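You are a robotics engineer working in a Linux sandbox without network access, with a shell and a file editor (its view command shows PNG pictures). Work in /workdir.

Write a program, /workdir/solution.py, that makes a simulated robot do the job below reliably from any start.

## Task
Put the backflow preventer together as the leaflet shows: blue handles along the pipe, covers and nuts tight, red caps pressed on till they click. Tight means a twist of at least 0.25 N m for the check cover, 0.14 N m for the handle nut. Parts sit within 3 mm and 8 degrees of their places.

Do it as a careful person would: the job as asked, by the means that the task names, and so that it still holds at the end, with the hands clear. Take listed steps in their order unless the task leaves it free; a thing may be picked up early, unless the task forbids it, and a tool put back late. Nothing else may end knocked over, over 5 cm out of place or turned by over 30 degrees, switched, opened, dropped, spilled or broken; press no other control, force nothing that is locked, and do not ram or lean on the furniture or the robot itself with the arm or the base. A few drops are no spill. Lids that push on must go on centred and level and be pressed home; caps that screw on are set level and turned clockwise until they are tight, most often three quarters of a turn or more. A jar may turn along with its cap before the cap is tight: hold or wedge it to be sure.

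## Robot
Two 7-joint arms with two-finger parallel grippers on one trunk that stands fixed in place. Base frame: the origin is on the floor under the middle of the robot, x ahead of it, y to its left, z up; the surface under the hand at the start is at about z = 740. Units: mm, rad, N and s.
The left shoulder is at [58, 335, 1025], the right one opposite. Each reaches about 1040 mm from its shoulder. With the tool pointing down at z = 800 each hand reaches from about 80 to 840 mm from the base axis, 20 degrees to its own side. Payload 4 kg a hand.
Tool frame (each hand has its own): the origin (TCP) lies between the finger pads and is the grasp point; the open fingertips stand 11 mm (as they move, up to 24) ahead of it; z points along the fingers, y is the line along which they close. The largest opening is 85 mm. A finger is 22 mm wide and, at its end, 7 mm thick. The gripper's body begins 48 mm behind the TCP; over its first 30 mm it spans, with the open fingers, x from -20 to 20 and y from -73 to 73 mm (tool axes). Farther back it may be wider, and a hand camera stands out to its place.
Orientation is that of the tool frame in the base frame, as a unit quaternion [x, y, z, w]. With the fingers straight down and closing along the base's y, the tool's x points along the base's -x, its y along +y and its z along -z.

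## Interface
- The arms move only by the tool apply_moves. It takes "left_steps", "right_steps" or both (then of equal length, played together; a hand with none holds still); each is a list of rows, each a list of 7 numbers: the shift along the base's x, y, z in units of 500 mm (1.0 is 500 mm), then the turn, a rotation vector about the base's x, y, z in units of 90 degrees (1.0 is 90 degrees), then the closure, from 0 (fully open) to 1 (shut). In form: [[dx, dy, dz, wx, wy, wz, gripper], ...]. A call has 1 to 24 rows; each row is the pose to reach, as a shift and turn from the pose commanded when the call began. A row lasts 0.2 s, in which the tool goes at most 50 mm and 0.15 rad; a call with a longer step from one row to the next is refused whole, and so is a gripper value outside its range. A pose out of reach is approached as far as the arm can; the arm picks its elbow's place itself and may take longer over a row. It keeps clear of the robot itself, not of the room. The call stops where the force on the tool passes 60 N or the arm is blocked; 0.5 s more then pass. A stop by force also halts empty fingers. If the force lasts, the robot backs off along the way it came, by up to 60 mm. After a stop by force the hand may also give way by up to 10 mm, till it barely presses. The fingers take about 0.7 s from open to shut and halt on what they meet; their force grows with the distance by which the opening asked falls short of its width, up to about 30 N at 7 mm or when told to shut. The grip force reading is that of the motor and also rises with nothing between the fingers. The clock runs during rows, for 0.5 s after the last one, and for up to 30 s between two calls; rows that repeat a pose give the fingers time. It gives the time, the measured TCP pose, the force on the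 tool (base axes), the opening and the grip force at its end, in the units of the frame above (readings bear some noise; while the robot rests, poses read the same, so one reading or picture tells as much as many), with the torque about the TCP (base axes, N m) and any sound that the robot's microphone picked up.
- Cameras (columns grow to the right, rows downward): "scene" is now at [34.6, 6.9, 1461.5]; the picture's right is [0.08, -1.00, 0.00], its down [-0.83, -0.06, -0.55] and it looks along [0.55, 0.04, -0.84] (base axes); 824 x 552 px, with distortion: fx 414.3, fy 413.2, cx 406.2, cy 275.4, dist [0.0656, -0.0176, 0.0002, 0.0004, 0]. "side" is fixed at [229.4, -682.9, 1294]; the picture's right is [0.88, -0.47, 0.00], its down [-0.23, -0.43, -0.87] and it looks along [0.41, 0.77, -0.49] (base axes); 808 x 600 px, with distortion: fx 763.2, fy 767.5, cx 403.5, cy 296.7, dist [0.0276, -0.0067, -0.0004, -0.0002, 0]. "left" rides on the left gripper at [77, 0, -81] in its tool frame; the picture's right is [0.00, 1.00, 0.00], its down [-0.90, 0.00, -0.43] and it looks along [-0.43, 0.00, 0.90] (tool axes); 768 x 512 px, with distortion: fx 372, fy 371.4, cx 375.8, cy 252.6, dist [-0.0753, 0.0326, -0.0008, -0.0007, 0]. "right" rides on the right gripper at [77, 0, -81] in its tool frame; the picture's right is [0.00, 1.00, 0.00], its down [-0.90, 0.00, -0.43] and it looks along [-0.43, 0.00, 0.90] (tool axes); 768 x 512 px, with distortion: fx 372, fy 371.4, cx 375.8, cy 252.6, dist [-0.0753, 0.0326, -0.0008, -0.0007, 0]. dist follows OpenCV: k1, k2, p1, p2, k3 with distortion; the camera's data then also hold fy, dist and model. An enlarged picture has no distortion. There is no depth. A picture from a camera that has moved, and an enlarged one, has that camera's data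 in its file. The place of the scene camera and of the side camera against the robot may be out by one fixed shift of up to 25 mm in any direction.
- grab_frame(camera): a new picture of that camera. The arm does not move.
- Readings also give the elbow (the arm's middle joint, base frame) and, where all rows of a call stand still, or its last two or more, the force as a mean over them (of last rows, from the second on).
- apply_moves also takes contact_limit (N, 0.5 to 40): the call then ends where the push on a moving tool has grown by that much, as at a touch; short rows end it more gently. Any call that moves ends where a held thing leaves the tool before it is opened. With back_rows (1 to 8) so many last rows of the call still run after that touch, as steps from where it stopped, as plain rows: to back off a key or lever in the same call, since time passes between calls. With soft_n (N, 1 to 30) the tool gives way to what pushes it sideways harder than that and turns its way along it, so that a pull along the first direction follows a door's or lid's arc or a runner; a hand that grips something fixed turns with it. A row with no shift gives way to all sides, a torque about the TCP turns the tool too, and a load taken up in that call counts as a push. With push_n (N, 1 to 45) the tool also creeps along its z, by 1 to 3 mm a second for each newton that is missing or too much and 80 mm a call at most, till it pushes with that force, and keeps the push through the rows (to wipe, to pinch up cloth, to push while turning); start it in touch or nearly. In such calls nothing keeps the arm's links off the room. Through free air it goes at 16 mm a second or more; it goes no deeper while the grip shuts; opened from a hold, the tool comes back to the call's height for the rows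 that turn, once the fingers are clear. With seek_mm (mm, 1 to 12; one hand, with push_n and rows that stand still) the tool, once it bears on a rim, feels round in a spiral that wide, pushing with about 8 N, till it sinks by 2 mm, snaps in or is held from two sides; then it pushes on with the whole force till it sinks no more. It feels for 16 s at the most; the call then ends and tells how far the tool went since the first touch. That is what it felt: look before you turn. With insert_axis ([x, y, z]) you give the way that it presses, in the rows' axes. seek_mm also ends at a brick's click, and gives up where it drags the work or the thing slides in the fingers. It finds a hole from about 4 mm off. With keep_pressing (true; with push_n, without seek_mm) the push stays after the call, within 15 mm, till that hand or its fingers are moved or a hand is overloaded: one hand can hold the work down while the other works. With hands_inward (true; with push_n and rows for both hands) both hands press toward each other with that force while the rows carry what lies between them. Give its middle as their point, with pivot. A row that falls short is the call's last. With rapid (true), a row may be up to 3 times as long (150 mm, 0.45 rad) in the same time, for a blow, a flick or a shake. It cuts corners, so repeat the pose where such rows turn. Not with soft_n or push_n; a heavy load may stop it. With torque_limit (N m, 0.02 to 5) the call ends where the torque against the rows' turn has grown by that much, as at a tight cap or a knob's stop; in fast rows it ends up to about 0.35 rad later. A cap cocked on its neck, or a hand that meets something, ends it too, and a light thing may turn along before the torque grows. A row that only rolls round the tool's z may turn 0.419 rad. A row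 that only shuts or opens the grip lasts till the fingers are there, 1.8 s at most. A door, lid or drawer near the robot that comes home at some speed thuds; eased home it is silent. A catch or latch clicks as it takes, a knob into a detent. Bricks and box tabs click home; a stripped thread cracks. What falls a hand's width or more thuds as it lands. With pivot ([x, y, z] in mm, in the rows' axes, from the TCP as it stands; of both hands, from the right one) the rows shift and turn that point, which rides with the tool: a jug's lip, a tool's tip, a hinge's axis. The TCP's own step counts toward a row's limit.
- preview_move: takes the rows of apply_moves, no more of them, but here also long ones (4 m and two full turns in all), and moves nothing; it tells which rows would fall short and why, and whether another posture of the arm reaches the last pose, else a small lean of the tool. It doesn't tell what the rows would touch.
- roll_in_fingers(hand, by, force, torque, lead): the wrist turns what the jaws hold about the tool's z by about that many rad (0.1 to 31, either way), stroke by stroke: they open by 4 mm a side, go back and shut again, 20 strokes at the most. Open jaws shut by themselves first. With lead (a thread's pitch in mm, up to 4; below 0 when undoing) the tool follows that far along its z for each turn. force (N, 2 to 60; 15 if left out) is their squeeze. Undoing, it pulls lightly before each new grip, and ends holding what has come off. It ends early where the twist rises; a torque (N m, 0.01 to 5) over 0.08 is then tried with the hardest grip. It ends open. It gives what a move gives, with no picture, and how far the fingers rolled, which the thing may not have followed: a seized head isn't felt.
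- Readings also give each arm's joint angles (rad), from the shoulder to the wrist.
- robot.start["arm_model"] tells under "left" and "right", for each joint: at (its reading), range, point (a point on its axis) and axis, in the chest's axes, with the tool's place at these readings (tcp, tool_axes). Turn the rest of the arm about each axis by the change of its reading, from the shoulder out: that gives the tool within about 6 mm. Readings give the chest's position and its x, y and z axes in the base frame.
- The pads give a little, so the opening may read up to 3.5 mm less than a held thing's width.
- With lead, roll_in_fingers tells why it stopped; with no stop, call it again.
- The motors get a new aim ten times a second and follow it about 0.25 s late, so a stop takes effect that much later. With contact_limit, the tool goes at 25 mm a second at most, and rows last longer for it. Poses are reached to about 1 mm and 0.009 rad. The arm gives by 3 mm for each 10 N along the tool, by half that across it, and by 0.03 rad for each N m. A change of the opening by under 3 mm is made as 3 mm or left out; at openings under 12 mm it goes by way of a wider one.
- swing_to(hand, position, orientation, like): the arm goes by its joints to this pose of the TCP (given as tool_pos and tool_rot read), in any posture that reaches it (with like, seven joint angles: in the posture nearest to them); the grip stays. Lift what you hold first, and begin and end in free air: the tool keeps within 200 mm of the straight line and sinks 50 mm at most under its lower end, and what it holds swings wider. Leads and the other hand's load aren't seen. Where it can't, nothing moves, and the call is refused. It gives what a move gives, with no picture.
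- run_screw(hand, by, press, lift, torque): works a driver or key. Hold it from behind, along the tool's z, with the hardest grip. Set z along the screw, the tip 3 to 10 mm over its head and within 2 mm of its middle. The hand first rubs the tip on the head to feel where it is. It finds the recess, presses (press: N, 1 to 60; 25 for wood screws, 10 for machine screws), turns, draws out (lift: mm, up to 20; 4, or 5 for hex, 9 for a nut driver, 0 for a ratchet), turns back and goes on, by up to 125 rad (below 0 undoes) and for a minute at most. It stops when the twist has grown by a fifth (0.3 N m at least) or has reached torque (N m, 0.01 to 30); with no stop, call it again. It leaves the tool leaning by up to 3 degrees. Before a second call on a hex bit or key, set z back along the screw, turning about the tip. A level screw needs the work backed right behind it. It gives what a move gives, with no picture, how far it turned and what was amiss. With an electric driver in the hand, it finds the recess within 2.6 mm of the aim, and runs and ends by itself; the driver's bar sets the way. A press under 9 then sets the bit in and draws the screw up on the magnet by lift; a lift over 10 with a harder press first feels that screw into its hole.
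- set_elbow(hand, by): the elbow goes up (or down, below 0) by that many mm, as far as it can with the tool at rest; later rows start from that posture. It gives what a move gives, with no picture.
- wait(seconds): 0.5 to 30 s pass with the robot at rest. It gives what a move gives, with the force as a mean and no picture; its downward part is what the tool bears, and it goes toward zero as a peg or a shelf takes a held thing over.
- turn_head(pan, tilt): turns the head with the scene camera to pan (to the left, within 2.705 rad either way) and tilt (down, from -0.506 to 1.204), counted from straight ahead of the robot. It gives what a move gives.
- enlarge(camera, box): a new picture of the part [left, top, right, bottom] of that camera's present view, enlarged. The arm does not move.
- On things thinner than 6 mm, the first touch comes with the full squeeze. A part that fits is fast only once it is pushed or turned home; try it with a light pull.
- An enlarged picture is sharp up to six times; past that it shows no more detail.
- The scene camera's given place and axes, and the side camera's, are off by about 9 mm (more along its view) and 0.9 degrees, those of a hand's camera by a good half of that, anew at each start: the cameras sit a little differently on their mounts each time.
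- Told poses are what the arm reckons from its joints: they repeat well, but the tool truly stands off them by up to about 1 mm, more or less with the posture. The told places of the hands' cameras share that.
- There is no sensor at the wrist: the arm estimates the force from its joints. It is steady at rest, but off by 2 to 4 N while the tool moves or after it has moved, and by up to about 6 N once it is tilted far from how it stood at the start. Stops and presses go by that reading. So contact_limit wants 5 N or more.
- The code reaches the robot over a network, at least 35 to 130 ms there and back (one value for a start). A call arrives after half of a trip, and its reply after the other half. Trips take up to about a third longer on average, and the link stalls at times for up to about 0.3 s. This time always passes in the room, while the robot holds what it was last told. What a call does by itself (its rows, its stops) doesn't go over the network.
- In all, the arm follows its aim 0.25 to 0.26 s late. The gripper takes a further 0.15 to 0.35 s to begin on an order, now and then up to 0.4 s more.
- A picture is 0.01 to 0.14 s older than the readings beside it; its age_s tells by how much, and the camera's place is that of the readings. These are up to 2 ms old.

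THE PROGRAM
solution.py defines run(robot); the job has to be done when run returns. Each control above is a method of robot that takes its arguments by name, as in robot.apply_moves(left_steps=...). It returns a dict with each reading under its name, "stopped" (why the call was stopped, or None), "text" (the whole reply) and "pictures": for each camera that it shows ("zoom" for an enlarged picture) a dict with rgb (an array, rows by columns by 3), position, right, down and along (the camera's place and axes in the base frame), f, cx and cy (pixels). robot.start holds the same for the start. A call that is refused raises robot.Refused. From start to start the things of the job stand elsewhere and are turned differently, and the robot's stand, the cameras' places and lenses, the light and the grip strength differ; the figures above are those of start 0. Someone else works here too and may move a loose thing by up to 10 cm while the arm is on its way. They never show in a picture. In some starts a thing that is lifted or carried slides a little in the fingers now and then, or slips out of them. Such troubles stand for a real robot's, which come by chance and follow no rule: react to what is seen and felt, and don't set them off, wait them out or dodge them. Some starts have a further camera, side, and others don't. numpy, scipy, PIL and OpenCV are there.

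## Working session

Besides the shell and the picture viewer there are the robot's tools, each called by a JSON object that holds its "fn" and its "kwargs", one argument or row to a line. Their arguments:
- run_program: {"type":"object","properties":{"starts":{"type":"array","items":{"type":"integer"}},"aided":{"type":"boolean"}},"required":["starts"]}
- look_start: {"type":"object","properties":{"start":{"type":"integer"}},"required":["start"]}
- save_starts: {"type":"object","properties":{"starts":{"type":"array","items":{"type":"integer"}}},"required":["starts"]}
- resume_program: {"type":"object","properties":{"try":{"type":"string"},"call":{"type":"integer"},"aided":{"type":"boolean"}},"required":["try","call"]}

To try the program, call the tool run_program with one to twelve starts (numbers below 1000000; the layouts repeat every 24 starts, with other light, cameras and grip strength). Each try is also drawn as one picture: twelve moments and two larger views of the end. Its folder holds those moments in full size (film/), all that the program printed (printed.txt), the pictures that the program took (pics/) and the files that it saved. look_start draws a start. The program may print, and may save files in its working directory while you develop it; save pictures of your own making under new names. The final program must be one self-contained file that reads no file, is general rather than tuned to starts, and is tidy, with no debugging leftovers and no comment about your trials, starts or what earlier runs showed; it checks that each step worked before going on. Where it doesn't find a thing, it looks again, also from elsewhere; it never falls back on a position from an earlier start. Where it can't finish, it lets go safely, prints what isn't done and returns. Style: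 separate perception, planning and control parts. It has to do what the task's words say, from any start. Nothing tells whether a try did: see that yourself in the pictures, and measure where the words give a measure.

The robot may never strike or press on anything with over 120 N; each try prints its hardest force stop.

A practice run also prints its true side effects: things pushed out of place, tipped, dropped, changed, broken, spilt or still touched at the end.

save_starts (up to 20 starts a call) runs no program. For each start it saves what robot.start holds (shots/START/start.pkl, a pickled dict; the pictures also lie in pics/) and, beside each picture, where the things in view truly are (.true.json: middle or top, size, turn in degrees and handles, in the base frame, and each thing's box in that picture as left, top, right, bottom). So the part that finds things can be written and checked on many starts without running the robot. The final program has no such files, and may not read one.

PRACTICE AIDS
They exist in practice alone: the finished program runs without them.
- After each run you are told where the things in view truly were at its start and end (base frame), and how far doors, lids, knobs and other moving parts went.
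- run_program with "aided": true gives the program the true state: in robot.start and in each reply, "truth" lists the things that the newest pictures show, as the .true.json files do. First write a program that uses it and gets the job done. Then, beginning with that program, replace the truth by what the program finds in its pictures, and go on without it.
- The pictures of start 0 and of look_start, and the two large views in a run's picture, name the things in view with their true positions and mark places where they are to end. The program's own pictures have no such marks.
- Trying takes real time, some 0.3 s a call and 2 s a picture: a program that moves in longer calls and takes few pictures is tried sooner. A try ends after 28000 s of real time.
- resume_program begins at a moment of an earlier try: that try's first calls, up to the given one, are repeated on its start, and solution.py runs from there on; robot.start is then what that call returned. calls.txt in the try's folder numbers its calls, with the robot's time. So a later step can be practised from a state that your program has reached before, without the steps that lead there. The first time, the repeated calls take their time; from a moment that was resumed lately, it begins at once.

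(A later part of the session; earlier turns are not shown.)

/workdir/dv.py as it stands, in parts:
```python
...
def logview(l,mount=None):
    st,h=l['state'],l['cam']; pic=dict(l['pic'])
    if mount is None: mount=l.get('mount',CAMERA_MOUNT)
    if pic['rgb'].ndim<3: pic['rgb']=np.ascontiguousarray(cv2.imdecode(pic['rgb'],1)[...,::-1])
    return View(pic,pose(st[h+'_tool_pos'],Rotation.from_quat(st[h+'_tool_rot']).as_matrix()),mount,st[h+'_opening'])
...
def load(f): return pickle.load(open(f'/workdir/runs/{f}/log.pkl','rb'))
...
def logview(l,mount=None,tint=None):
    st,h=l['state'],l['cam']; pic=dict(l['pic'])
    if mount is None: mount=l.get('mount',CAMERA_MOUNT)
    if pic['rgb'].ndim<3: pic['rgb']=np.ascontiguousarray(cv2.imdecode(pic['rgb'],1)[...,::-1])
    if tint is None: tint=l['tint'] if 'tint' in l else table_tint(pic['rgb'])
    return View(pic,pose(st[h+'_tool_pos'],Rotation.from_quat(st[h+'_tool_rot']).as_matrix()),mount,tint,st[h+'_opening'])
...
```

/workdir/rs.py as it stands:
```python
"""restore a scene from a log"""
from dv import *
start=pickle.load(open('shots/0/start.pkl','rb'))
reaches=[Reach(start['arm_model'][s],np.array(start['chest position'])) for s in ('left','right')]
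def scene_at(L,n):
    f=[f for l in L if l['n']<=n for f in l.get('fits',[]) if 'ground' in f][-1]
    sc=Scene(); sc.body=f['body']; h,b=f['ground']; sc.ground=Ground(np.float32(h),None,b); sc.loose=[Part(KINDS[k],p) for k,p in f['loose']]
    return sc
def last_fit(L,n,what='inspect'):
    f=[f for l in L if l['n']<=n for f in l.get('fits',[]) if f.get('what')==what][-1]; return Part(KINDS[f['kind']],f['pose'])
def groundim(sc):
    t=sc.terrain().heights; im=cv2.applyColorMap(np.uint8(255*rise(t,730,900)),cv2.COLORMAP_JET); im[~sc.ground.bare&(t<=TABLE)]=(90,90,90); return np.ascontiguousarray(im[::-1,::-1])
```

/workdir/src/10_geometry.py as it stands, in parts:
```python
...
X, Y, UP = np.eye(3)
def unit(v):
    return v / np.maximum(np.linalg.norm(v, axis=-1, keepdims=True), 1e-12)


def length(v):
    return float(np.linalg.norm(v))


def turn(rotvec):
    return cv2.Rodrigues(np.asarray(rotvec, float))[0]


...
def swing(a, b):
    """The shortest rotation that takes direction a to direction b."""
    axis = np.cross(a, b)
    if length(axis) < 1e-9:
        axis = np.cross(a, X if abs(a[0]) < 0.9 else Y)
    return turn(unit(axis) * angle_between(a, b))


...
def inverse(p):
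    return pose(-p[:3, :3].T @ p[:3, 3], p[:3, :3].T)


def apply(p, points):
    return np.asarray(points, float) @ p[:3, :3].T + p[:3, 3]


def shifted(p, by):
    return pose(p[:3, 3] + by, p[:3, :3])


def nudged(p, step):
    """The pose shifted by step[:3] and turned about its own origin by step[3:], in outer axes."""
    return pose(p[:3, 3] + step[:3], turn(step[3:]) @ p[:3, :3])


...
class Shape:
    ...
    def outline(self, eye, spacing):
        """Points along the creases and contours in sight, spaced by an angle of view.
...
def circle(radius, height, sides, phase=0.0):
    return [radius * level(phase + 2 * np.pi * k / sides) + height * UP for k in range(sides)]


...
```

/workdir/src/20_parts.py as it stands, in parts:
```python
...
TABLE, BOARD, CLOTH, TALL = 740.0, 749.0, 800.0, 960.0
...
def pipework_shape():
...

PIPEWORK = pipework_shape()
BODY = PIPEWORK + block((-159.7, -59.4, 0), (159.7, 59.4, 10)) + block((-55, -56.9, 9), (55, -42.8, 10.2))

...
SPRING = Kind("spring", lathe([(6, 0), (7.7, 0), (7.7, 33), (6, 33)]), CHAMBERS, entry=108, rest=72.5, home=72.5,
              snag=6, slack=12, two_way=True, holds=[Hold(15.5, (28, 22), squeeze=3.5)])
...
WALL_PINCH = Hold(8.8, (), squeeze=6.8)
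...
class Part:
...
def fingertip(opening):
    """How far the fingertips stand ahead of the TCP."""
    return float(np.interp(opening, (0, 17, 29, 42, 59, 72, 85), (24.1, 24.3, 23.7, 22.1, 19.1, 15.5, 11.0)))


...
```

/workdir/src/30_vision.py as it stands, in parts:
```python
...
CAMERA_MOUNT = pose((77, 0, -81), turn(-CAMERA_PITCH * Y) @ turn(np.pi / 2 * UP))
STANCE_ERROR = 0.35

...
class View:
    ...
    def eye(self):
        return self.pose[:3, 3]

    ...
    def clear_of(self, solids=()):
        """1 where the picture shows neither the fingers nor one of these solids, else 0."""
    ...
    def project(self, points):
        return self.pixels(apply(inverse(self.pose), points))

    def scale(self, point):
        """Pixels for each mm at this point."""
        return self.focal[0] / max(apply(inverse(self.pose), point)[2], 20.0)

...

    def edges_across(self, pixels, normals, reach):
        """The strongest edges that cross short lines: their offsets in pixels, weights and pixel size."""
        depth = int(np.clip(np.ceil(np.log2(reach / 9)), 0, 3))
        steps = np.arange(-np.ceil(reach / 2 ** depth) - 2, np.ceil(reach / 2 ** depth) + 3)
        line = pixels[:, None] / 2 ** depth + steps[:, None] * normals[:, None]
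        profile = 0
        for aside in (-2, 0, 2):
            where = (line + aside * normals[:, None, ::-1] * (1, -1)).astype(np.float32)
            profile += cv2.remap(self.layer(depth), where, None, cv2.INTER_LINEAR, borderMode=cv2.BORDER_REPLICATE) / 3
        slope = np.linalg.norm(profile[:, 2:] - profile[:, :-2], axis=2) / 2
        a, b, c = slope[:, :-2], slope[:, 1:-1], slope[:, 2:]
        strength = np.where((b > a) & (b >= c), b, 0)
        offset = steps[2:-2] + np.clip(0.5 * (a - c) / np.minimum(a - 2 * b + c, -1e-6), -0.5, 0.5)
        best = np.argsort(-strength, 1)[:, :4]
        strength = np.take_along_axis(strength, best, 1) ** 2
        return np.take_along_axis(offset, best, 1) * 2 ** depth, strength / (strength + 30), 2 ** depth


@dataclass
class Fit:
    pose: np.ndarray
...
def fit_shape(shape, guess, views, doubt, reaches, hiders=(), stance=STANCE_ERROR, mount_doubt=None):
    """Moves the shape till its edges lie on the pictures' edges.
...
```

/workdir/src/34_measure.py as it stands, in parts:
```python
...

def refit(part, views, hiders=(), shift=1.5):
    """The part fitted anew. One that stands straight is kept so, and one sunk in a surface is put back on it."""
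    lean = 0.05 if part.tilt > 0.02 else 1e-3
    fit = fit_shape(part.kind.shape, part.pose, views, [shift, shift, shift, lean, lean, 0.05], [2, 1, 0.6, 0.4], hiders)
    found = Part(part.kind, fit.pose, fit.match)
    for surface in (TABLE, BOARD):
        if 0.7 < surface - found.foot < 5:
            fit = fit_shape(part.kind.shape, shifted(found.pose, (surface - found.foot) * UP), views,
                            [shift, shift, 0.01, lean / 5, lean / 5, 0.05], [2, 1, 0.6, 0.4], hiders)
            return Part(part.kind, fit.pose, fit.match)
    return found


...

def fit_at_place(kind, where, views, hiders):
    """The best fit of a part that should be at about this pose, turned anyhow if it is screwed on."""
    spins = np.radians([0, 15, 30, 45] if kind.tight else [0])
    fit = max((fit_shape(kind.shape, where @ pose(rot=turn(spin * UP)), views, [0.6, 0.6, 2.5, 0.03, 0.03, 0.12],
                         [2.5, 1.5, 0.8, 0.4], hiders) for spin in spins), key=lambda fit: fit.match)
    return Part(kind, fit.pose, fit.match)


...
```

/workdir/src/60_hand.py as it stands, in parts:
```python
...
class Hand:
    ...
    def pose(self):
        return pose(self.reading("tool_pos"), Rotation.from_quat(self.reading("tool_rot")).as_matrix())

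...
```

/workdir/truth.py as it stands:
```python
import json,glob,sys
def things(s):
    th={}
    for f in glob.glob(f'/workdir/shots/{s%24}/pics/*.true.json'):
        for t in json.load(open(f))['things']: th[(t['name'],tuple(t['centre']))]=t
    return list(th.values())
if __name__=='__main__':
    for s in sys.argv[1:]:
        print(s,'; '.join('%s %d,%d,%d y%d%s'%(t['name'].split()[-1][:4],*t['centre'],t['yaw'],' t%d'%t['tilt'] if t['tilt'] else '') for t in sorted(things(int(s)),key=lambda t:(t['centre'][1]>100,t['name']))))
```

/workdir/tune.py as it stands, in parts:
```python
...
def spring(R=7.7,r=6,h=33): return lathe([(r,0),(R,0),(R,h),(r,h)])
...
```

```bash
cd /workdir && rm -f tmp/a.png; cat > helix2.py <<'EOF'
from rs import *
from scipy.optimize import minimize
def wire(R=6.9,turns=8,a=1,p0=1.7,H=31.3,n=100):
    t=np.linspace(0,turns,n); z=np.interp(t,[0,a,turns-a,turns],[0,a*p0,H-a*p0,H])-H/2
    return np.c_[R*np.cos(2*np.pi*(t-turns/2)),R*np.sin(2*np.pi*(t-turns/2)),z]
def glints(view,point,a=0.4,b=1.4):
    s=view.scale(point); g=np.log(np.float32(view.rgb[...,0])+10)
    return np.tanh((cv2.GaussianBlur(g,(0,0),a*s)-cv2.GaussianBlur(g,(0,0),b*s))/0.15)
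def score(W,P,V,G):
    return np.mean([cv2.remap(g,np.float32(v.project(apply(P,W)))[None],None,cv2.INTER_LINEAR).mean() for v,g in zip(V,G)])
if __name__=='__main__':
    L=load('024_start28'); V=[logview(l) for l in L if l['n'] in (407,409,412,414)]
    P0=pickle.load(open('tmp/helix.pkl','rb')); P0[:3,3]=(498,317,747.7); G=[glints(v,P0[:3,3]) for v in V]; res=[]
    for ph in np.arange(8)*np.pi/4:
        P=P0@pose(rot=turn(ph*UP)); S=np.array([1,1,1,.06,.15,.06])
        r=minimize(lambda x:-score(wire(),nudged(P,x*S),V,G),np.zeros(6),method='Powell',options=dict(xtol=.01,ftol=1e-4)); Q=nudged(P,r.x*S); res.append((r.fun,ph,Q)); print(round(r.fun,3),Q[:3,3],Q[:3,2])
    P=min(res)[2]; p0=np.array([6.9,8,1,1.7,31.3]); ps=np.array([.3,.1,.1,.3,.5])
    r=minimize(lambda x:-score(wire(*(p0+ps*x[6:]),300),nudged(P,x[:6]*S),V,G),np.zeros(11),method='Powell'); P=nudged(P,r.x[:6]*S); par=p0+ps*r.x[6:]; print(r.fun,par,P[:3,3],P[:3,2])
    ims=[]
    for v,g in zip(V,G):
        im=cv2.cvtColor(np.uint8(127+127*g),cv2.COLOR_GRAY2BGR); c=v.project(P[:3,3]); s=250/(24*v.scale(P[:3,3]))
        im=cv2.warpAffine(im,np.array([[s,0,375-c[0]*s],[0,s,250-c[1]*s]]),(750,500))
        for u in (v.project(apply(P,wire(*par,400)))-c)*s+(375,250): cv2.circle(im,tuple(np.int32(u.round()).tolist()),1,(0,0,255),-1)
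        ims.append(im)
    cv2.imwrite('tmp/a.png',np.vstack([np.hstack(ims[:2]),np.hstack(ims[2:])]))
EOF
python3 helix2.py
```

```text
-0.332 [497.87 317.01 747.94] [0.08 1.   0.04]
-0.319 [497.87 317.81 747.93] [0.11 0.99 0.03]
-0.062 [473.62 317.23 747.81] [-0.01  0.99 -0.11]
-0.086 [505.79 319.49 747.95] [ 0.08  0.99 -0.07]
-0.217 [505.03 316.16 748.63] [0.2  0.95 0.22]
-0.319 [497.77 315.48 748.11] [0.1  0.99 0.02]
-0.328 [497.84 315.91 748.1 ] [0.1  1.   0.03]
-0.356 [497.87 316.33 748.06] [0.09 1.   0.03]
-0.48122337 [ 6.73  7.68  0.74  1.01 31.8 ] [497.87 316.27 748.17] [0.1  0.99 0.  ]
```

View /workdir/tmp/a.png

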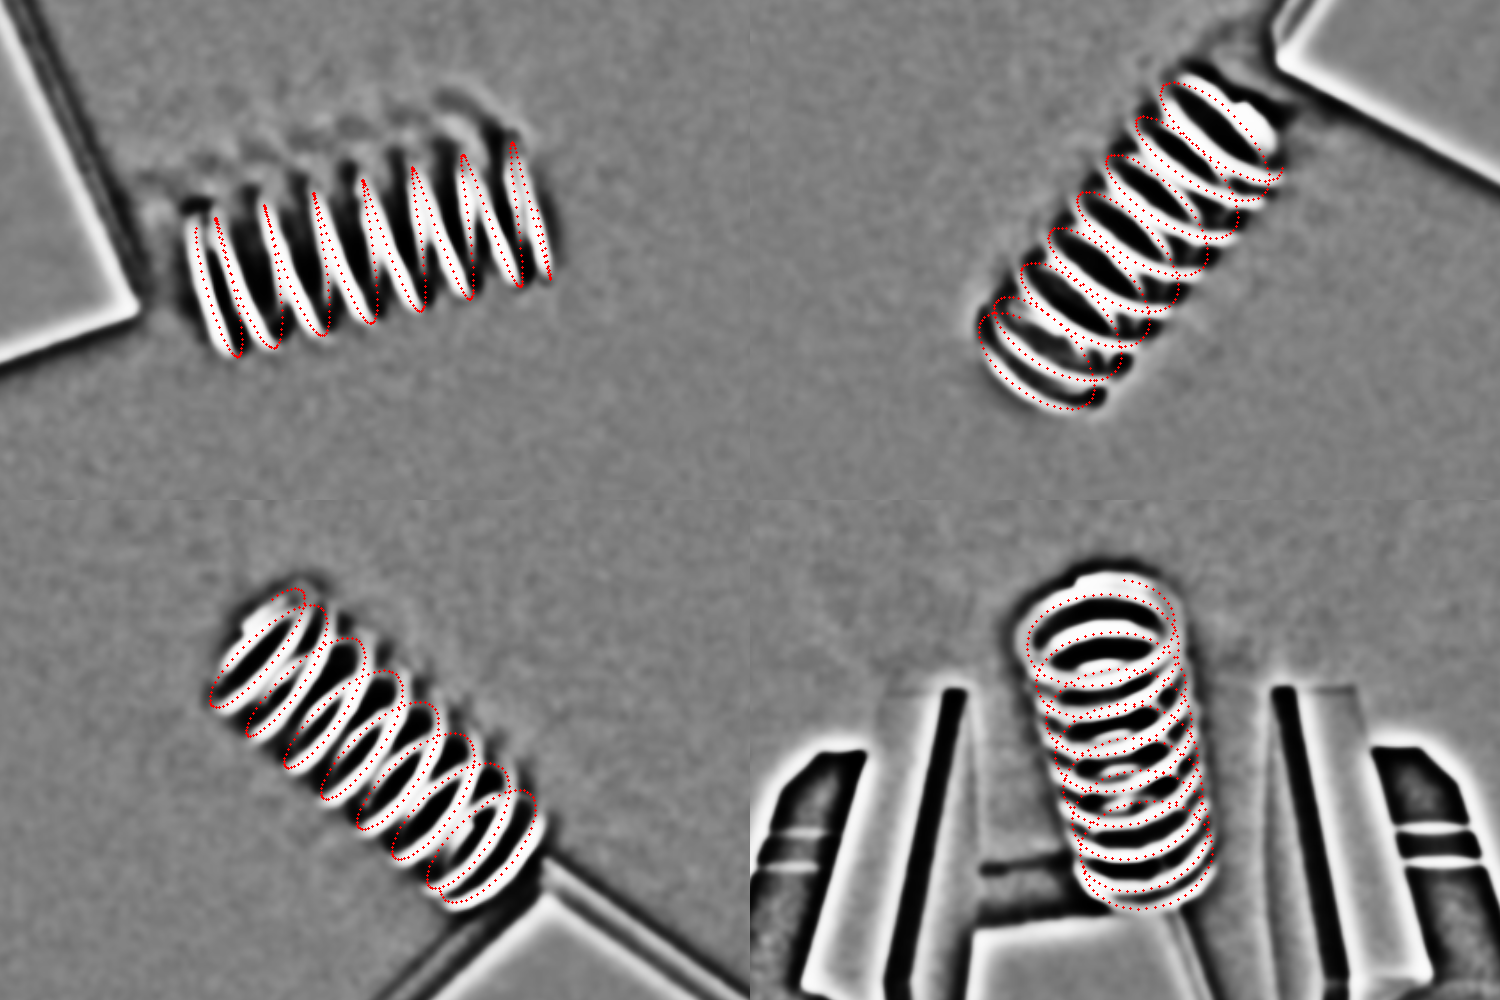

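```bash
cd /workdir && cat > helix3.py <<'EOF'
from helix2 import *
sets=[]
L=load('024_start28'); V=[logview(l) for l in L if l['n'] in (407,409,412,414)]
P=pose((497.87,316.3,748.1),swing(UP,unit(np.array([.09,1,0]))));sets.append((V,P))
for run,ns in (('024_start33',(305,307,309)),('024_start33',(328,330,332))):
    L=load(run); p=last_fit(L,ns[1]); sets.append(([logview(l) for l in L if l['n'] in ns],pose(p.middle)))
S=np.array([1,1,1,.06,.06,.06]); out=[]
for V,P0 in sets:
    G=[glints(v,P0[:3,3]) for v in V]; res=[]
    def full(P,x): return nudged(P,x[:6]*S)@pose(rot=turn(x[6]*.3*UP))
    for ph in np.arange(12)*np.pi/6:
        P=P0@pose(rot=turn(ph*UP))
        r=minimize(lambda x:-score(wire(6.75,8,.9,1.3,31.8),full(P,x),V,G),np.zeros(7),method='Nelder-Mead',options=dict(initial_simplex=np.vstack([np.zeros(7),np.eye(7)*.6]),xatol=.02,fatol=1e-3)); res.append((r.fun,ph,full(P,r.x)))
    P=min(res)[2]; p0=np.array([6.75,8,.9,1.3,31.8]); ps=np.array([.3,.1,.1,.3,.5])
    for k in range(3):
        r=minimize(lambda x:-score(wire(*(p0+ps*x[7:]),300),full(P,x),V,G),np.zeros(12),method='Nelder-Mead',options=dict(initial_simplex=np.vstack([np.zeros(12),np.eye(12)*.6]),maxiter=3000)); P=full(P,r.x); p0=p0+ps*r.x[7:]
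    print(round(min(res)[0],3),round(r.fun,3),p0,P[:3,3],P[:3,2])
EOF
python3 helix3.py
```

```text
-0.459 -0.481 [ 6.73  7.92  0.84  0.83 31.84] [497.88 316.44 748.16] [0.1  0.99 0.  ]
-0.493 -0.534 [ 6.84  7.96  0.98  0.78 32.02] [451.61 333.34 757.28] [ 0.01 -0.    1.  ]
-0.472 -0.479 [ 6.8   8.05  0.94  0.8  31.98] [ 459.33 -305.2   757.26] [-0.  0.  1.]
```

```bash
cd /workdir && python3 - <<'EOF'
p='src/20_parts.py'; s=open(p).read()
s=s.replace('''PIPEWORK = pipework_shape()
''','''def wire_points(turns):
    """Points on the spring's wire, about the spring's middle, so many turns from the wire's middle."""
    heights = np.interp(turns, (-4, -3.08, 3.08, 4), (-16, -15.25, 15.25, 16))
    return np.stack([6.8 * np.cos(2 * np.pi * turns), 6.8 * np.sin(2 * np.pi * turns), heights], -1)


PIPEWORK = pipework_shape()
''')
open(p,'w').write(s)
p='src/30_vision.py'; s=open(p).read()
s=s.replace('''    def edges_across(self''','''    def glints(self, point):
        """How much brighter each pixel is than its surroundings, on the scale of a wire at this point."""
        red = np.log(np.float32(self.rgb[..., 0]) + 10)
        fine, coarse = (cv2.GaussianBlur(red, (0, 0), width * self.scale(point)) for width in (0.4, 1.4))
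        return np.tanh((fine - coarse) / 0.15) * self.clear_of()

    def edges_across(self''')
s=s.rstrip('\n')+'''


def fit_wire(guess, views, moves):
    """Moves the spring till its wire runs along the pictures' glints; the shiny wire shows no true outline.

    The rows of moves are the shifts and turns by which the guess may be out. The best of many random poses
    are kept and scattered anew, ever less widely."""
    chance, wire, middle = np.random.default_rng(0), wire_points(np.linspace(-4, 4, 75)), apply(guess, SPRING.middle)
    glints, best = [view.glints(middle) for view in views], np.zeros((1, len(moves) + 2))
    for scatter in np.r_[1, np.geomspace(0.4, 0.02, 13)]:
        states = best[chance.integers(len(best), size=3000)]
        states += scatter * chance.normal(size=states.shape) * chance.random((len(states), 1)) ** 0.5
        steps, spin, screw = states[:, 2:] @ moves, 3 * states[:, :1], 2 * states[:, 1:2]
        rots = Rotation.from_rotvec(steps[:, 3:]).as_matrix() @ guess[:3, :3]
        origins = guess[:3, 3] + steps[:, :3] + rots[:, :, 2] * (SPRING.middle[2] + screw * 4.95 / (2 * np.pi))
        rots = rots @ Rotation.from_rotvec((spin + screw) * UP).as_matrix()
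        points = wire @ rots.transpose(0, 2, 1) + origins[:, None]
        scores = np.mean([cv2.remap(image, np.float32(view.project(points)), None, cv2.INTER_LINEAR).mean(1)
                          for view, image in zip(views, glints)], 0)
        order = np.argsort(0.004 * np.square(states[:, 1:]).sum(1) - scores)
        best = states[order[:150]]
    return Fit(pose(origins[order[0]], rots[order[0]]) @ pose(-SPRING.middle), 1.5 * float(scores[order[0]]))
'''
open(p,'w').write(s)
EOF
cat > t_wire.py <<'EOF'
from rs import *
import truth as T
for run in sys.argv[1:]:
    L=load(run); s=int(run.split('start')[1]); th=[t for t in T.things(s) if 'spring' in t['name']]
    for i,l in enumerate(L):
        for f in l.get('fits',[]):
            if f.get('kind')=='spring' and f['what']=='inspect':
                V=[logview(x) for x in L[i-f['views']+1:i+1]]; p=Part(SPRING,f['pose']); t0=time.time()
                k=np.array([4,4,4,.4,.4,.4]); lever=-SPRING.middle@p.pose[:3,:3].T
                moves=np.array([np.r_[4*a,0,0,0] for a in np.eye(3)]+[.4*np.r_[np.cross(a,lever),a] for a in p.pose[:3,:2].T])
                r=fit_wire(p.pose,V,moves); q=Part(SPRING,r.pose); t=min(th,key=lambda t:length(q.middle-t['centre']))
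                print(run,l['n'],len(V),'tube',(p.middle-t['centre']).round(1),'t%.0f'%np.degrees(p.tilt),'wire',(q.middle-t['centre']).round(1),'t%.1f'%np.degrees(q.tilt),'true t%d'%t['tilt'],'m%.2f'%r.match,'%.1fs'%(time.time()-t0))
EOF
python3 t_wire.py 024_start{28,46,33,39,42} 023_start{25,26,29}
```

```text
024_start28 409 2 tube [-1.2 -0.2  4.4] t76 wire [-0.7 -0.4  1.1] t88.1 true t90 m0.67 0.2s
024_start28 412 3 tube [ 2.2  6.1 -4.4] t96 wire [-0.1 -0.4  1.2] t90.4 true t90 m0.66 0.3s
024_start28 449 2 tube [ 130.2 -155.2   86.5] t56 wire [ 131.3 -155.7   85.1] t16.4 true t90 m0.35 0.2s
024_start46 350 2 tube [-0.1  0.6  0.5] t0 wire [-0.4  0.3  1.1] t0.4 true t0 m0.77 0.2s
024_start46 373 2 tube [-0.2  0.2  8.1] t59 wire [-0.6 -1.2  1.9] t90.3 true t90 m0.68 0.2s
024_start46 376 3 tube [ 1.1 -0.5  3. ] t79 wire [-0.5 -0.7  2.1] t89.7 true t90 m0.70 0.3s
024_start46 387 2 tube [-1.4 -2.8  9.4] t57 wire [-3.2 -4.9  5.6] t60.0 true t90 m0.44 0.2s
024_start46 390 3 tube [-2.1 -3.3  1.7] t94 wire [-2.8 -3.7  2.3] t90.6 true t90 m0.68 0.3s
024_start46 428 2 tube [125.7 278.5  75. ] t64 wire [122.9 272.9  76.4] t66.6 true t0 m0.29 0.2s
024_start46 431 3 tube [126.8 279.   75.9] t62 wire [124.8 278.7  75.2] t63.4 true t0 m0.24 0.3s
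024_start46 436 2 tube [124.1 279.8  77.7] t50 wire [126.6 283.1  72.1] t25.4 true t0 m0.32 0.2s
024_start46 438 3 tube [120.  277.4  74.6] t0 wire [117.3 281.7  79.8] t26.0 true t0 m0.26 0.3s
024_start46 468 2 tube [-103.1  320.6   -5.9] t81 wire [-105.6  320.7   -7.8] t88.1 true t0 m0.57 0.2s
024_start46 471 3 tube [-103.4  320.4   -6.8] t98 wire [-104.2  320.6   -7. ] t90.5 true t0 m0.58 0.3s
024_start33 307 2 tube [-0.  -0.4  0.5] t0 wire [-0.4 -0.5  1. ] t1.0 true t0 m0.86 0.2s
024_start33 330 2 tube [-0.5 -0.   0.5] t0 wire [-0.7 -0.3  1.3] t0.4 true t0 m0.77 0.2s
024_start39 304 2 tube [ 1.1 -1.6  0.5] t0 wire [ 0.9 -1.7  0.5] t0.5 true t0 m0.78 0.2s
024_start39 327 2 tube [-0.5 -0.5  0.8] t3 wire [-0.1 -0.5  0.8] t0.3 true t0 m0.50 0.2s
024_start39 330 3 tube [ 0.3 -0.5  0.5] t0 wire [ 0.1 -0.7  1.6] t0.5 true t0 m0.45 0.3s
024_start42 331 2 tube [0.4 0.2 0.5] t0 wire [0.1 0.  1.2] t0.5 true t0 m0.80 0.2s
024_start42 354 2 tube [ 0.7 -0.5  0.5] t0 wire [ 0.2 -0.7  1. ] t0.4 true t0 m0.83 0.2s
024_start42 357 3 tube [ 0.7 -0.4  0.5] t0 wire [ 0.3 -0.6  1.1] t0.3 true t0 m0.82 0.3s
023_start25 337 2 tube [ 0.3 -0.2  0.7] t2 wire [ 0.3 -0.4  1.9] t0.4 true t0 m0.74 0.2s
023_start25 340 3 tube [ 0.4 -0.   0.5] t0 wire [ 0.1 -0.2  1.5] t0.5 true t0 m0.75 0.3s
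023_start25 363 2 tube [0.6 0.1 0.5] t0 wire [0.4 0.  1.7] t0.9 true t0 m0.81 0.2s
023_start26 358 2 tube [ 1.3 -0.7  0.5] t0 wire [ 1.  -0.8  1.4] t0.5 true t0 m0.84 0.2s
023_start26 361 3 tube [ 1.1 -0.7  0.5] t0 wire [ 0.9 -0.8  1.2] t0.1 true t0 m0.82 0.3s
023_start26 384 2 tube [-0.  -0.4  0.5] t0 wire [-0.5 -0.7  0.6] t0.4 true t0 m0.91 0.2s
023_start26 387 3 tube [-0.1 -0.4  0.5] t0 wire [-0.4 -0.7  1.1] t0.2 true t0 m0.94 0.3s
023_start29 307 2 tube [ 0.6 -0.5  0.5] t0 wire [ 0.2 -0.7  1. ] t0.2 true t0 m0.84 0.2s
023_start29 310 3 tube [ 0.7 -0.5  0.5] t0 wire [ 0.1 -0.9  0.2] t0.2 true t0 m0.82 0.3s
023_start29 333 2 tube [1.4 1.2 0.5] t0 wire [0.8 1.  0.8] t1.3 true t0 m0.41 0.2s
```

```bash
cd /workdir && rm -f tmp/a.png; sed -i 's|        points = wire @ rots.transpose(0, 2, 1) + origins\[:, None\]|        points = wire @ rots.transpose(0, 2, 1) + origins[:, None] + GLINT|; s|^STANCE_ERROR = 0.35|STANCE_ERROR = 0.35\nGLINT = 0.6 * UP                    # from the middle of a wire to the light on it|' src/30_vision.py; cat > t_wire2.py <<'EOF'
from rs import *
ims=[]
for run in sys.argv[1:]:
    L=load(run); last=-9
    for i,l in enumerate(L):
        for f in l.get('fits',[]):
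            if f.get('kind')=='spring' and f['what']=='load':
                if l['n']-last<6: last=l['n']; continue
                last=l['n']
                view=logview(l); o=''
                for play in (1,4):
                    axes, guess = view.tool[:3, :3].T, f['pose']
                    lever = guess[:3, 3] - apply(view.tool, (fingertip(15.5) - 4) * UP)
                    shifts, turns = ((play, 0.3, play), (0.01, 0.03 * play, 0.02))
                    moves = np.array([np.r_[size * axis, 0, 0, 0] for size, axis in zip(shifts, axes)] + [size * np.r_[np.cross(axis, lever), axis] for size, axis in zip(turns, axes)])
                    r=fit_wire(guess,[view],moves); q=Part(SPRING,inverse(view.tool)@r.pose); p=Part(SPRING,inverse(view.tool)@guess)
                    o+=' | mid %s d%s pitch %.1f m%.2f'%(q.middle.round(1),(q.middle-p.middle).round(1),np.degrees(np.arctan2(q.pose[0,2],-q.pose[2,2])),r.match)
                print(run[4:],l['n'],'tube pitch %.1f'%np.degrees(np.arctan2(p.pose[0,2],-p.pose[2,2])),o)
                g=view.glints(q.middle*0+apply(view.tool,q.middle)); P=r.pose@pose(SPRING.middle); im=view.rgb[...,::-1].copy(); c=view.project(P[:3,3]); s=150/(22*view.scale(P[:3,3]))
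                im=cv2.warpAffine(im,np.array([[s,0,120-c[0]*s],[0,s,150-c[1]*s]]),(240,300))
                for u in (view.project(apply(P,wire_points(np.linspace(-4,4,300))))-c)*s+(120,150): im[int(u[1])%300,int(u[0])%240]=(0,0,255)
                ims.append(im)
ims+=[ims[0]*0]*(-len(ims)%6); cv2.imwrite('tmp/a.png',np.vstack([np.hstack(ims[k:k+6]) for k in range(0,len(ims),6)]))
EOF
python3 t_wire2.py 024_start{28,46,33,39,42}
```

```text
start28 419 tube pitch 70.1  | mid [-8.7 -0.2 29.2] d[ 1.6 -0.1  1.3] pitch 71.7 m0.47 | mid [-10.   -0.1  30.9] d[ 0.4 -0.   2.9] pitch 72.4 m0.49
start46 357 tube pitch 2.3  | mid [ 0.6 -0.  27.1] d[ 0.9  0.2 -2. ] pitch -0.5 m0.57 | mid [ 1.1  0.  26.4] d[ 1.4  0.2 -2.7] pitch -0.3 m0.58
start46 397 tube pitch -58.5  | mid [ 5.3  0.7 27.3] d[-1.5  0.1 -2.3] pitch -56.2 m0.40 | mid [ 0.5  0.3 28.3] d[-6.4 -0.3 -1.3] pitch -60.5 m0.49
start46 478 tube pitch -43.3  | mid [ 1.4 -0.6 32.8] d[-2.4  0.3 -2. ] pitch -42.2 m0.36 | mid [ 1.9 -0.7 33.2] d[-2.   0.2 -1.6] pitch -54.7 m0.48
start33 314 tube pitch 1.9  | mid [ 0.6 -0.1 27.4] d[ 1.4 -0.1 -2.2] pitch -0.5 m0.58 | mid [ 1.  -0.1 26.9] d[ 1.8 -0.1 -2.7] pitch -0.3 m0.59
start33 337 tube pitch 3.3  | mid [ 0.   0.1 28.1] d[-0.4  0.1 -0.7] pitch -0.1 m0.63 | mid [-0.8  0.1 29.2] d[-1.2  0.1  0.4] pitch -0.6 m0.64
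start39 311 tube pitch 2.6  | mid [-0.7  0.1 28.9] d[-0.3  0.1 -0.7] pitch -0.1 m0.62 | mid [-0.7  0.1 29. ] d[-0.4  0.1 -0.6] pitch -0.2 m0.61
start39 337 tube pitch 3.0  | mid [-2.7  0.  29.6] d[-1.5  0.  -0.2] pitch 2.2 m0.56 | mid [-3.2 -0.  30.4] d[-2.   0.   0.5] pitch 1.6 m0.57
start42 338 tube pitch 2.5  | mid [-0.5 -0.3 28.2] d[ 0.1 -0.2 -0.9] pitch 0.2 m0.56 | mid [-1.  -0.3 29. ] d[-0.5 -0.2 -0.1] pitch 0.2 m0.56
start42 364 tube pitch 2.5  | mid [-1.1 -0.4 28. ] d[-0.1 -0.2 -1.1] pitch 0.6 m0.53 | mid [-1.2 -0.4 28.1] d[-0.1 -0.2 -1. ] pitch 0.3 m0.53
```

View /workdir/tmp/a.png

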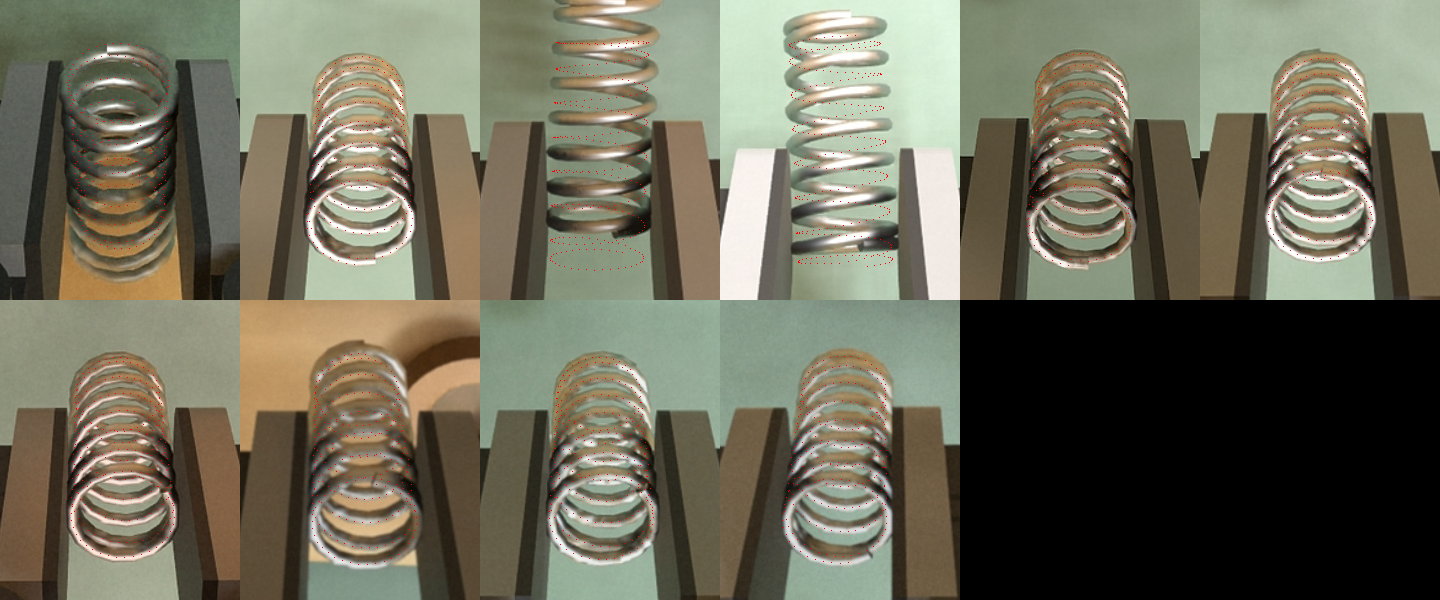

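```bash
cd /workdir && python3 - <<'EOF'
p='src/30_vision.py'; s=open(p).read()
old=s[s.index('    def glints'):s.index('    def edges_across')]
new='''    def glints(self, point):
        """How much brighter and redder each pixel is than its surroundings, on the scale of a wire at this point."""
        red, _, light = self.colours
        image = np.float32(GA * light + GB * np.minimum(red, 0.2))
        fine, coarse = (cv2.GaussianBlur(image, (0, 0), width * self.scale(point)) for width in (0.4, 1.4))
        return np.tanh((fine - coarse) / 0.15) * self.clear_of()

'''
s=s.replace(old,new).replace("STANCE_ERROR = 0.35","STANCE_ERROR = 0.35\nGA, GB = float(os.environ.get('GA',1)), float(os.environ.get('GB',0))")
open(p,'w').write(s)
EOF
for g in "1 4" "0.5 5" "0 6"; do set -- $g; echo "== $g"; GA=$1 GB=$2 python3 t_wire.py 024_start{28,46,39} 023_start29 | sed 's/tube.*wire//; s/024_start//' | cut -c1-60 | paste - - ; GA=$1 GB=$2 python3 t_wire2.py 024_start{28,46,39}; done
```

```text
== 1 4
28 409 2  [-0.1 -0.4  0.9] t89.4 true t90 m0.77 0.3s	28 412 3  [-0.  -0.3  0.8] t90.9 true t90 m0.75 0.4s
28 449 2  [ 130.7 -154.3   83.7] t18.6 true t90 m0.39 0.3s	46 350 2  [-0.4  0.3  0.3] t0.7 true t0 m1.04 0.3s
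46 373 2  [-0.4 -0.5  8.8] t35.6 true t90 m0.58 0.3s	46 376 3  [-0.6 -0.8  1.5] t89.8 true t90 m0.81 0.4s
46 387 2  [-2.8 -5.4  5.3] t60.6 true t90 m0.52 0.3s	46 390 3  [-2.4 -3.6  1.8] t90.2 true t90 m0.80 0.4s
46 428 2  [128.4 277.   78.1] t20.1 true t0 m0.34 0.3s	46 431 3  [124.9 278.7  74.4] t64.0 true t0 m0.27 0.4s
46 436 2  [125.8 279.   79.1] t23.6 true t0 m0.36 0.3s	46 438 3  [117.1 281.3  79.6] t27.5 true t0 m0.32 0.3s
46 468 2  [-105.4  320.7   -8.2] t89.9 true t0 m0.70 0.3s	46 471 3  [-104.   320.7   -7.4] t90.2 true t0 m0.67 0.4s
39 304 2  [ 0.9 -1.8 -0.5] t1.0 true t0 m1.05 0.3s	39 327 2  [-0.1 -0.4  0.2] t0.3 true t0 m0.65 0.3s
39 330 3  [ 0.  -0.7  1.1] t0.5 true t0 m0.62 0.3s	023_start29 307 2  [ 0.2 -0.7  0.5] t0.4 true t0 m1.02 0.2s
023_start29 310 3  [ 0.1 -0.8 -0.3] t0.3 true t0 m1.01 0.4s	023_start29 333 2  [0.7 0.9 0.2] t1.0 true t0 m0.51 0.2s
start28 419 tube pitch 70.1  | mid [-10.1   0.5  29.5] d[0.3 0.6 1.6] pitch 72.9 m0.42 | mid [-14.5   0.1  35.3] d[-4.1  0.2  7.3] pitch 83.2 m0.55
start46 357 tube pitch 2.3  | mid [ 0.3 -0.1 27.9] d[ 0.6  0.1 -1.2] pitch -0.8 m0.79 | mid [ 0.4 -0.1 27.8] d[ 0.7  0.1 -1.4] pitch -1.1 m0.80
start46 397 tube pitch -58.5  | mid [ 6.8  1.4 30.1] d[-0.1  0.8  0.5] pitch -61.2 m0.75 | mid [ 6.   1.4 31.4] d[-0.9  0.8  1.8] pitch -62.6 m0.78
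start46 478 tube pitch -43.3  | mid [ 5.8 -2.  36. ] d[ 2.  -1.1  1.2] pitch -46.4 m0.56 | mid [ 8.6 -1.8 33.2] d[ 4.8 -0.9 -1.6] pitch -48.8 m0.59
start39 311 tube pitch 2.6  | mid [-0.6  0.1 29. ] d[-0.3  0.1 -0.6] pitch -0.4 m0.82 | mid [-0.6 -0.1 28.9] d[-0.2 -0.1 -0.7] pitch -0.5 m0.82
start39 337 tube pitch 3.0  | mid [-2.5 -0.  29.6] d[-1.3 -0.  -0.2] pitch 2.0 m0.60 | mid [-2.7 -0.  29.9] d[-1.5  0.   0.1] pitch 1.7 m0.60
== 0.5 5
28 409 2  [ 0.2 -0.2  1.1] t89.6 true t90 m0.83 0.3s	28 412 3  [ 0.1 -0.2  0.7] t90.0 true t90 m0.76 0.4s
28 449 2  [ 130.2 -153.8   83.1] t28.4 true t90 m0.27 0.3s	46 350 2  [-0.2  0.3  0.6] t0.8 true t0 m0.95 0.2s
46 373 2  [-0.4 -0.9  1.7] t89.9 true t90 m0.75 0.2s	46 376 3  [-0.5 -0.7  1.6] t89.9 true t90 m0.76 0.3s
46 387 2  [-3.4 -4.2  5.6] t59.2 true t90 m0.50 0.2s	46 390 3  [-2.3 -3.6  1.9] t90.3 true t90 m0.77 0.3s
46 428 2  [133.9 275.3  72.5] t25.8 true t0 m0.35 0.2s	46 431 3  [132.7 276.8  77.3] t26.7 true t0 m0.25 0.3s
46 436 2  [124.6 280.7  79.4] t50.4 true t0 m0.28 0.2s	46 438 3  [125.3 277.8  72.5] t23.5 true t0 m0.21 0.3s
46 468 2  [-104.5  320.7   -8.2] t89.3 true t0 m0.68 0.2s	46 471 3  [-103.2  320.9   -7.4] t90.1 true t0 m0.67 0.3s
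39 304 2  [ 1.  -1.7 -0.5] t1.0 true t0 m0.99 0.2s	39 327 2  [-0.1 -0.5  0.2] t0.4 true t0 m0.38 0.3s
39 330 3  [-0.1 -0.9  1.1] t0.3 true t0 m0.35 0.4s	023_start29 307 2  [ 0.3 -0.8  0.3] t0.4 true t0 m0.86 0.3s
023_start29 310 3  [ 0.3 -0.9 -0. ] t0.7 true t0 m0.86 0.4s	023_start29 333 2  [-0.5  1.3 -0.7] t2.2 true t0 m0.18 0.3s
start28 419 tube pitch 70.1  | mid [-8.5  0.9 27.9] d[1.9 1.  0. ] pitch 72.1 m0.35 | mid [-15.    0.1  35.9] d[-4.6  0.2  8. ] pitch 83.0 m0.51
start46 357 tube pitch 2.3  | mid [-0.7 -0.1 29.1] d[-0.3  0.1 -0. ] pitch -0.5 m0.81 | mid [-0.8 -0.  29.3] d[-0.4  0.2  0.2] pitch -0.9 m0.81
start46 397 tube pitch -58.5  | mid [ 7.6  1.2 29.4] d[ 0.7  0.6 -0.2] pitch -61.5 m0.96 | mid [ 7.2  1.3 30. ] d[0.4 0.7 0.3] pitch -62.2 m0.97
start46 478 tube pitch -43.3  | mid [ 6.1 -1.5 34.8] d[ 2.3 -0.6 -0. ] pitch -47.3 m0.54 | mid [ 4.8 -2.2 33. ] d[ 1.  -1.3 -1.8] pitch -49.9 m0.63
start39 311 tube pitch 2.6  | mid [-0.2  0.1 29.1] d[ 0.1  0.1 -0.5] pitch -0.3 m0.79 | mid [-0.6  0.1 29.3] d[-0.3  0.1 -0.4] pitch -0.7 m0.80
start39 337 tube pitch 3.0  | mid [-2.2 -0.1 29.2] d[-1.  -0.  -0.6] pitch 2.1 m0.41 | mid [-2.5 -0.  30.1] d[-1.3  0.   0.2] pitch 1.3 m0.42
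== 0 6
28 409 2  [ 0.3 -0.1  1. ] t89.6 true t90 m0.91 0.3s	28 412 3  [ 0.1 -0.   0.7] t90.3 true t90 m0.79 0.4s
28 449 2  [ 132.4 -149.4   87.2] t35.0 true t90 m0.33 0.3s	46 350 2  [0.2 0.3 1. ] t0.4 true t0 m0.96 0.3s
46 373 2  [-0.1 -1.2  1.2] t90.3 true t90 m0.67 0.3s	46 376 3  [-0.5 -0.7  1.8] t91.4 true t90 m0.66 0.4s
46 387 2  [-2.8 -0.5  8.1] t59.6 true t90 m0.43 0.3s	46 390 3  [-2.2 -3.5  1.6] t90.6 true t90 m0.69 0.3s
46 428 2  [132.5 274.9  75.9] t26.6 true t0 m0.43 0.3s	46 431 3  [130.6 279.9  76.2] t65.7 true t0 m0.27 0.4s
46 436 2  [122.8 280.8  83.9] t46.9 true t0 m0.29 0.3s	46 438 3  [117.6 278.2  77.5] t20.5 true t0 m0.26 0.4s
46 468 2  [-104.8  320.9   -9. ] t87.2 true t0 m0.63 0.3s	46 471 3  [-103.9  321.    -7.8] t89.1 true t0 m0.65 0.4s
39 304 2  [ 1.4 -1.5 -0.8] t1.1 true t0 m0.90 0.2s	39 327 2  [-1.9 -1.8  0.7] t3.0 true t0 m0.06 0.3s
39 330 3  [-1.5 -1.2  0.4] t3.8 true t0 m0.05 0.3s	023_start29 307 2  [ 0.9 -0.9 -0. ] t0.4 true t0 m0.81 0.3s
023_start29 310 3  [ 0.9 -0.8 -0.5] t1.3 true t0 m0.79 0.4s	023_start29 333 2  [ 0.8 -0.2  2.8] t9.2 true t0 m0.16 0.3s
start28 419 tube pitch 70.1  | mid [-8.8  0.9 27.1] d[ 1.6  1.  -0.9] pitch 71.7 m0.42 | mid [-16.5  -0.1  38.1] d[-6.1  0.  10.2] pitch 83.0 m0.46
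start46 357 tube pitch 2.3  | mid [-0.3 -0.1 29.5] d[0.1 0.1 0.4] pitch 0.2 m0.92 | mid [-1.  -0.1 30.4] d[-0.6  0.1  1.3] pitch -0.2 m0.92
start46 397 tube pitch -58.5  | mid [ 7.9  0.9 28.5] d[ 1.1  0.3 -1.1] pitch -61.4 m1.15 | mid [ 8.4  1.  27.9] d[ 1.5  0.3 -1.8] pitch -62.3 m1.17
start46 478 tube pitch -43.3  | mid [ 4.8 -1.4 33.4] d[ 1.  -0.5 -1.4] pitch -47.7 m0.74 | mid [ 4.2 -1.6 34.2] d[ 0.4 -0.8 -0.7] pitch -49.9 m0.79
start39 311 tube pitch 2.6  | mid [ 0.1 -0.  30.1] d[ 0.5 -0.   0.5] pitch 1.3 m0.81 | mid [ 0.3 -0.1 29.4] d[ 0.7 -0.1 -0.2] pitch 1.2 m0.81
start39 337 tube pitch 3.0  | mid [-1.7 -0.4 29.1] d[-0.5 -0.3 -0.7] pitch 3.6 m0.10 | mid [-2.4 -0.3 30.8] d[-1.2 -0.3  1. ] pitch -3.5 m0.12
```

```bash
cd /workdir && python3 - <<'EOF'
p='src/30_vision.py'; s=open(p).read()
s=s.replace("\nGA, GB = float(os.environ.get('GA',1)), float(os.environ.get('GB',0))","").replace("np.float32(GA * light + GB * np.minimum(red, 0.2))","np.float32(light + 4 * np.minimum(red, 0.2))")
s=s.replace("0.004 * np.square(states[:, 1:]).sum(1)","0.008 * np.square(states[:, 1:]).sum(1)").replace("1.5 * float(scores[order[0]])","1.25 * float(scores[order[0]])")
s=s.replace('''@dataclass
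class Fit:''','''def play_about(lever, axes, shifts, turns):
    """Rows of shift and turn for a pose that may slide along these axes, and turn round them with this lever."""
    return np.array([np.r_[size * axis, 0, 0, 0] for size, axis in zip(shifts, axes)]
                    + [size * np.r_[np.cross(axis, lever), axis] for size, axis in zip(turns, axes)])


@dataclass
class Fit:''')
open(p,'w').write(s)
p='src/34_measure.py'; s=open(p).read()
old=s[s.index('def refit('):s.index('def fit_at_place')]
new='''def refit_spring(spring, views, shift):
    """The spring fitted anew, from where it is thought to be and from lying level there."""
    axis = spring.pose[:3, 2]
    guesses = [spring.pose]
    if 0.1 < abs(axis[2]) < 0.95:
        middle = spring.middle - UP * min(abs(axis[2]) * SPRING.middle[2], spring.middle[2] - TABLE - 7.7)
        guesses.append(pose(middle, swing(UP, unit(axis * (1, 1, 0)))) @ pose(-SPRING.middle))
    fit = max((fit_wire(guess, views, play_about(-guess[:3, :3] @ SPRING.middle, np.eye(3), [2.5 * shift] * 3,
                                                 [0.17 * shift] * 3)) for guess in guesses), key=lambda fit: fit.match)
    found = Part(SPRING, fit.pose, fit.match)
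    return Part(SPRING, pose(found.middle - SPRING.middle), fit.match) if np.sin(found.tilt) < 0.04 else found


def refit(part, views, hiders=(), shift=1.5):
    """The part fitted anew. One that stands straight is kept so, and one sunk in a surface is put back on it."""
    if part.kind is SPRING:
        return refit_spring(part, views, shift)
    lean = 0.05 if part.tilt > 0.02 else 1e-3
    fit = fit_shape(part.kind.shape, part.pose, views, [shift, shift, shift, lean, lean, 0.05], [2, 1, 0.6, 0.4], hiders)
    found = Part(part.kind, fit.pose, fit.match)
    for surface in (TABLE, BOARD):
        if 0.7 < surface - found.foot < 5:
            fit = fit_shape(part.kind.shape, shifted(found.pose, (surface - found.foot) * UP), views,
                            [shift, shift, 0.01, lean / 5, lean / 5, 0.05], [2, 1, 0.6, 0.4], hiders)
            return Part(part.kind, fit.pose, fit.match)
    return found


def convincing(part):
    """Whether a fit is good enough to act on."""
    return part.match > 0.36


def fit_load(load, hold, view, play=1.0):
    """A held part's pose in the tool's frame. The pads centre it; it may have slid or pivoted between them."""
    guess = view.tool @ load.pose
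    lever = guess[:3, 3] - apply(view.tool, (fingertip(hold.width) - 4) * UP)
    shifts, turns = ((1.5,) * 3, (0.06,) * 3) if hold is WALL_PINCH else ((play, 0.3, play), (0.01, 0.03 * play, 0.02))
    moves = play_about(lever, view.tool[:3, :3].T, shifts, turns)
    if load.kind is SPRING:
        fit = fit_wire(guess, [view], moves * (1.6, 1.6, 1.6, 1, 1, 1) ** np.zeros(6))
    else:
        fit = fit_shape(load.kind.shape, guess, [view], moves.T @ moves, np.geomspace(2.5 * play, 0.3, 5), stance=0)
    return Part(load.kind, inverse(view.tool) @ fit.pose, fit.match)


'''.replace("moves * (1.6, 1.6, 1.6, 1, 1, 1) ** np.zeros(6)","moves")
s=s.replace(old,new); open(p,'w').write(s)
EOF
cat > t_wire.py <<'EOF'
from rs import *
import truth as T
for run in sys.argv[1:]:
    L=load(run); s=int(run.split('start')[1]); th=[t for t in T.things(s) if 'spring' in t['name']]
    for i,l in enumerate(L):
        for f in l.get('fits',[]):
            if f.get('kind')=='spring' and f['what'] in ('inspect','last'):
                V=[logview(x) for x in L[i-f.get('views',1)+1:i+1]]; p=Part(SPRING,f['pose']) if f['what']=='inspect' else q
                q=refit(p,V,shift=1.5 if f['what']=='inspect' else .7); t=min(th,key=lambda t:length(q.middle-t['centre']))
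                print(s,l['n'],len(V),(q.middle-t['centre']).round(1),'t%.1f'%np.degrees(q.tilt),'m%.2f'%q.match)
EOF
python3 t_wire.py 024_start{28,46,39} 023_start29 | paste - - -
```

```text
28 409 2 [ 0.1 -0.4  0.9] t89.7 m0.65	28 412 3 [-0.1 -0.3  0.8] t90.5 m0.62	28 414 1 [ 0.3  0.5 -0.5] t90.6 m0.88
28 449 2 [ 130.1 -153.9   83. ] t29.1 m0.33	46 350 2 [-0.5  0.3  0.3] t0.0 m0.86	46 352 1 [0.5 0.2 1.3] t0.0 m0.91
46 373 2 [-0.5 -1.3  1.2] t90.1 m0.68	46 376 3 [-0.6 -0.8  1.6] t89.7 m0.67	46 378 1 [-0.6 -0.6  0.9] t90.4 m0.85
46 387 2 [-2.3 -3.8  1.8] t89.8 m0.65	46 390 3 [-2.4 -3.6  1.8] t90.0 m0.67	46 392 1 [-2.4 -3.4 -0.1] t89.6 m0.94
46 428 2 [126.7 277.1  74.1] t64.3 m0.22	46 431 3 [129.2 282.8  66.1] t85.8 m0.23	46 436 2 [120.3 284.4  62.8] t97.7 m0.27
46 438 3 [124.8 279.7  78.3] t20.3 m0.24	46 468 2 [-105.3  320.7   -8.3] t90.1 m0.58	46 471 3 [-104.1  320.7   -7.5] t90.1 m0.56
46 473 1 [-101.6  320.9   -9.3] t89.1 m0.70	39 304 2 [ 0.9 -1.8 -0.1] t0.0 m0.88	39 306 1 [ 1.2 -1.7  0.9] t0.0 m0.89
39 327 2 [-0.1 -0.4  0.2] t0.0 m0.55	39 330 3 [ 0.  -0.7  1.1] t0.0 m0.51	39 332 1 [-0.1 -0.7  0.9] t0.0 m0.62
29 307 2 [ 0.2 -0.7  0.5] t0.0 m0.85	29 310 3 [ 0.1 -0.9 -0.3] t0.0 m0.84	29 312 1 [ 0.3 -1.1  0.3] t0.0 m0.90
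29 333 2 [0.8 0.8 0.2] t0.0 m0.42	29 335 1 [1.1 1.1 0.6] t0.0 m0.46	
```

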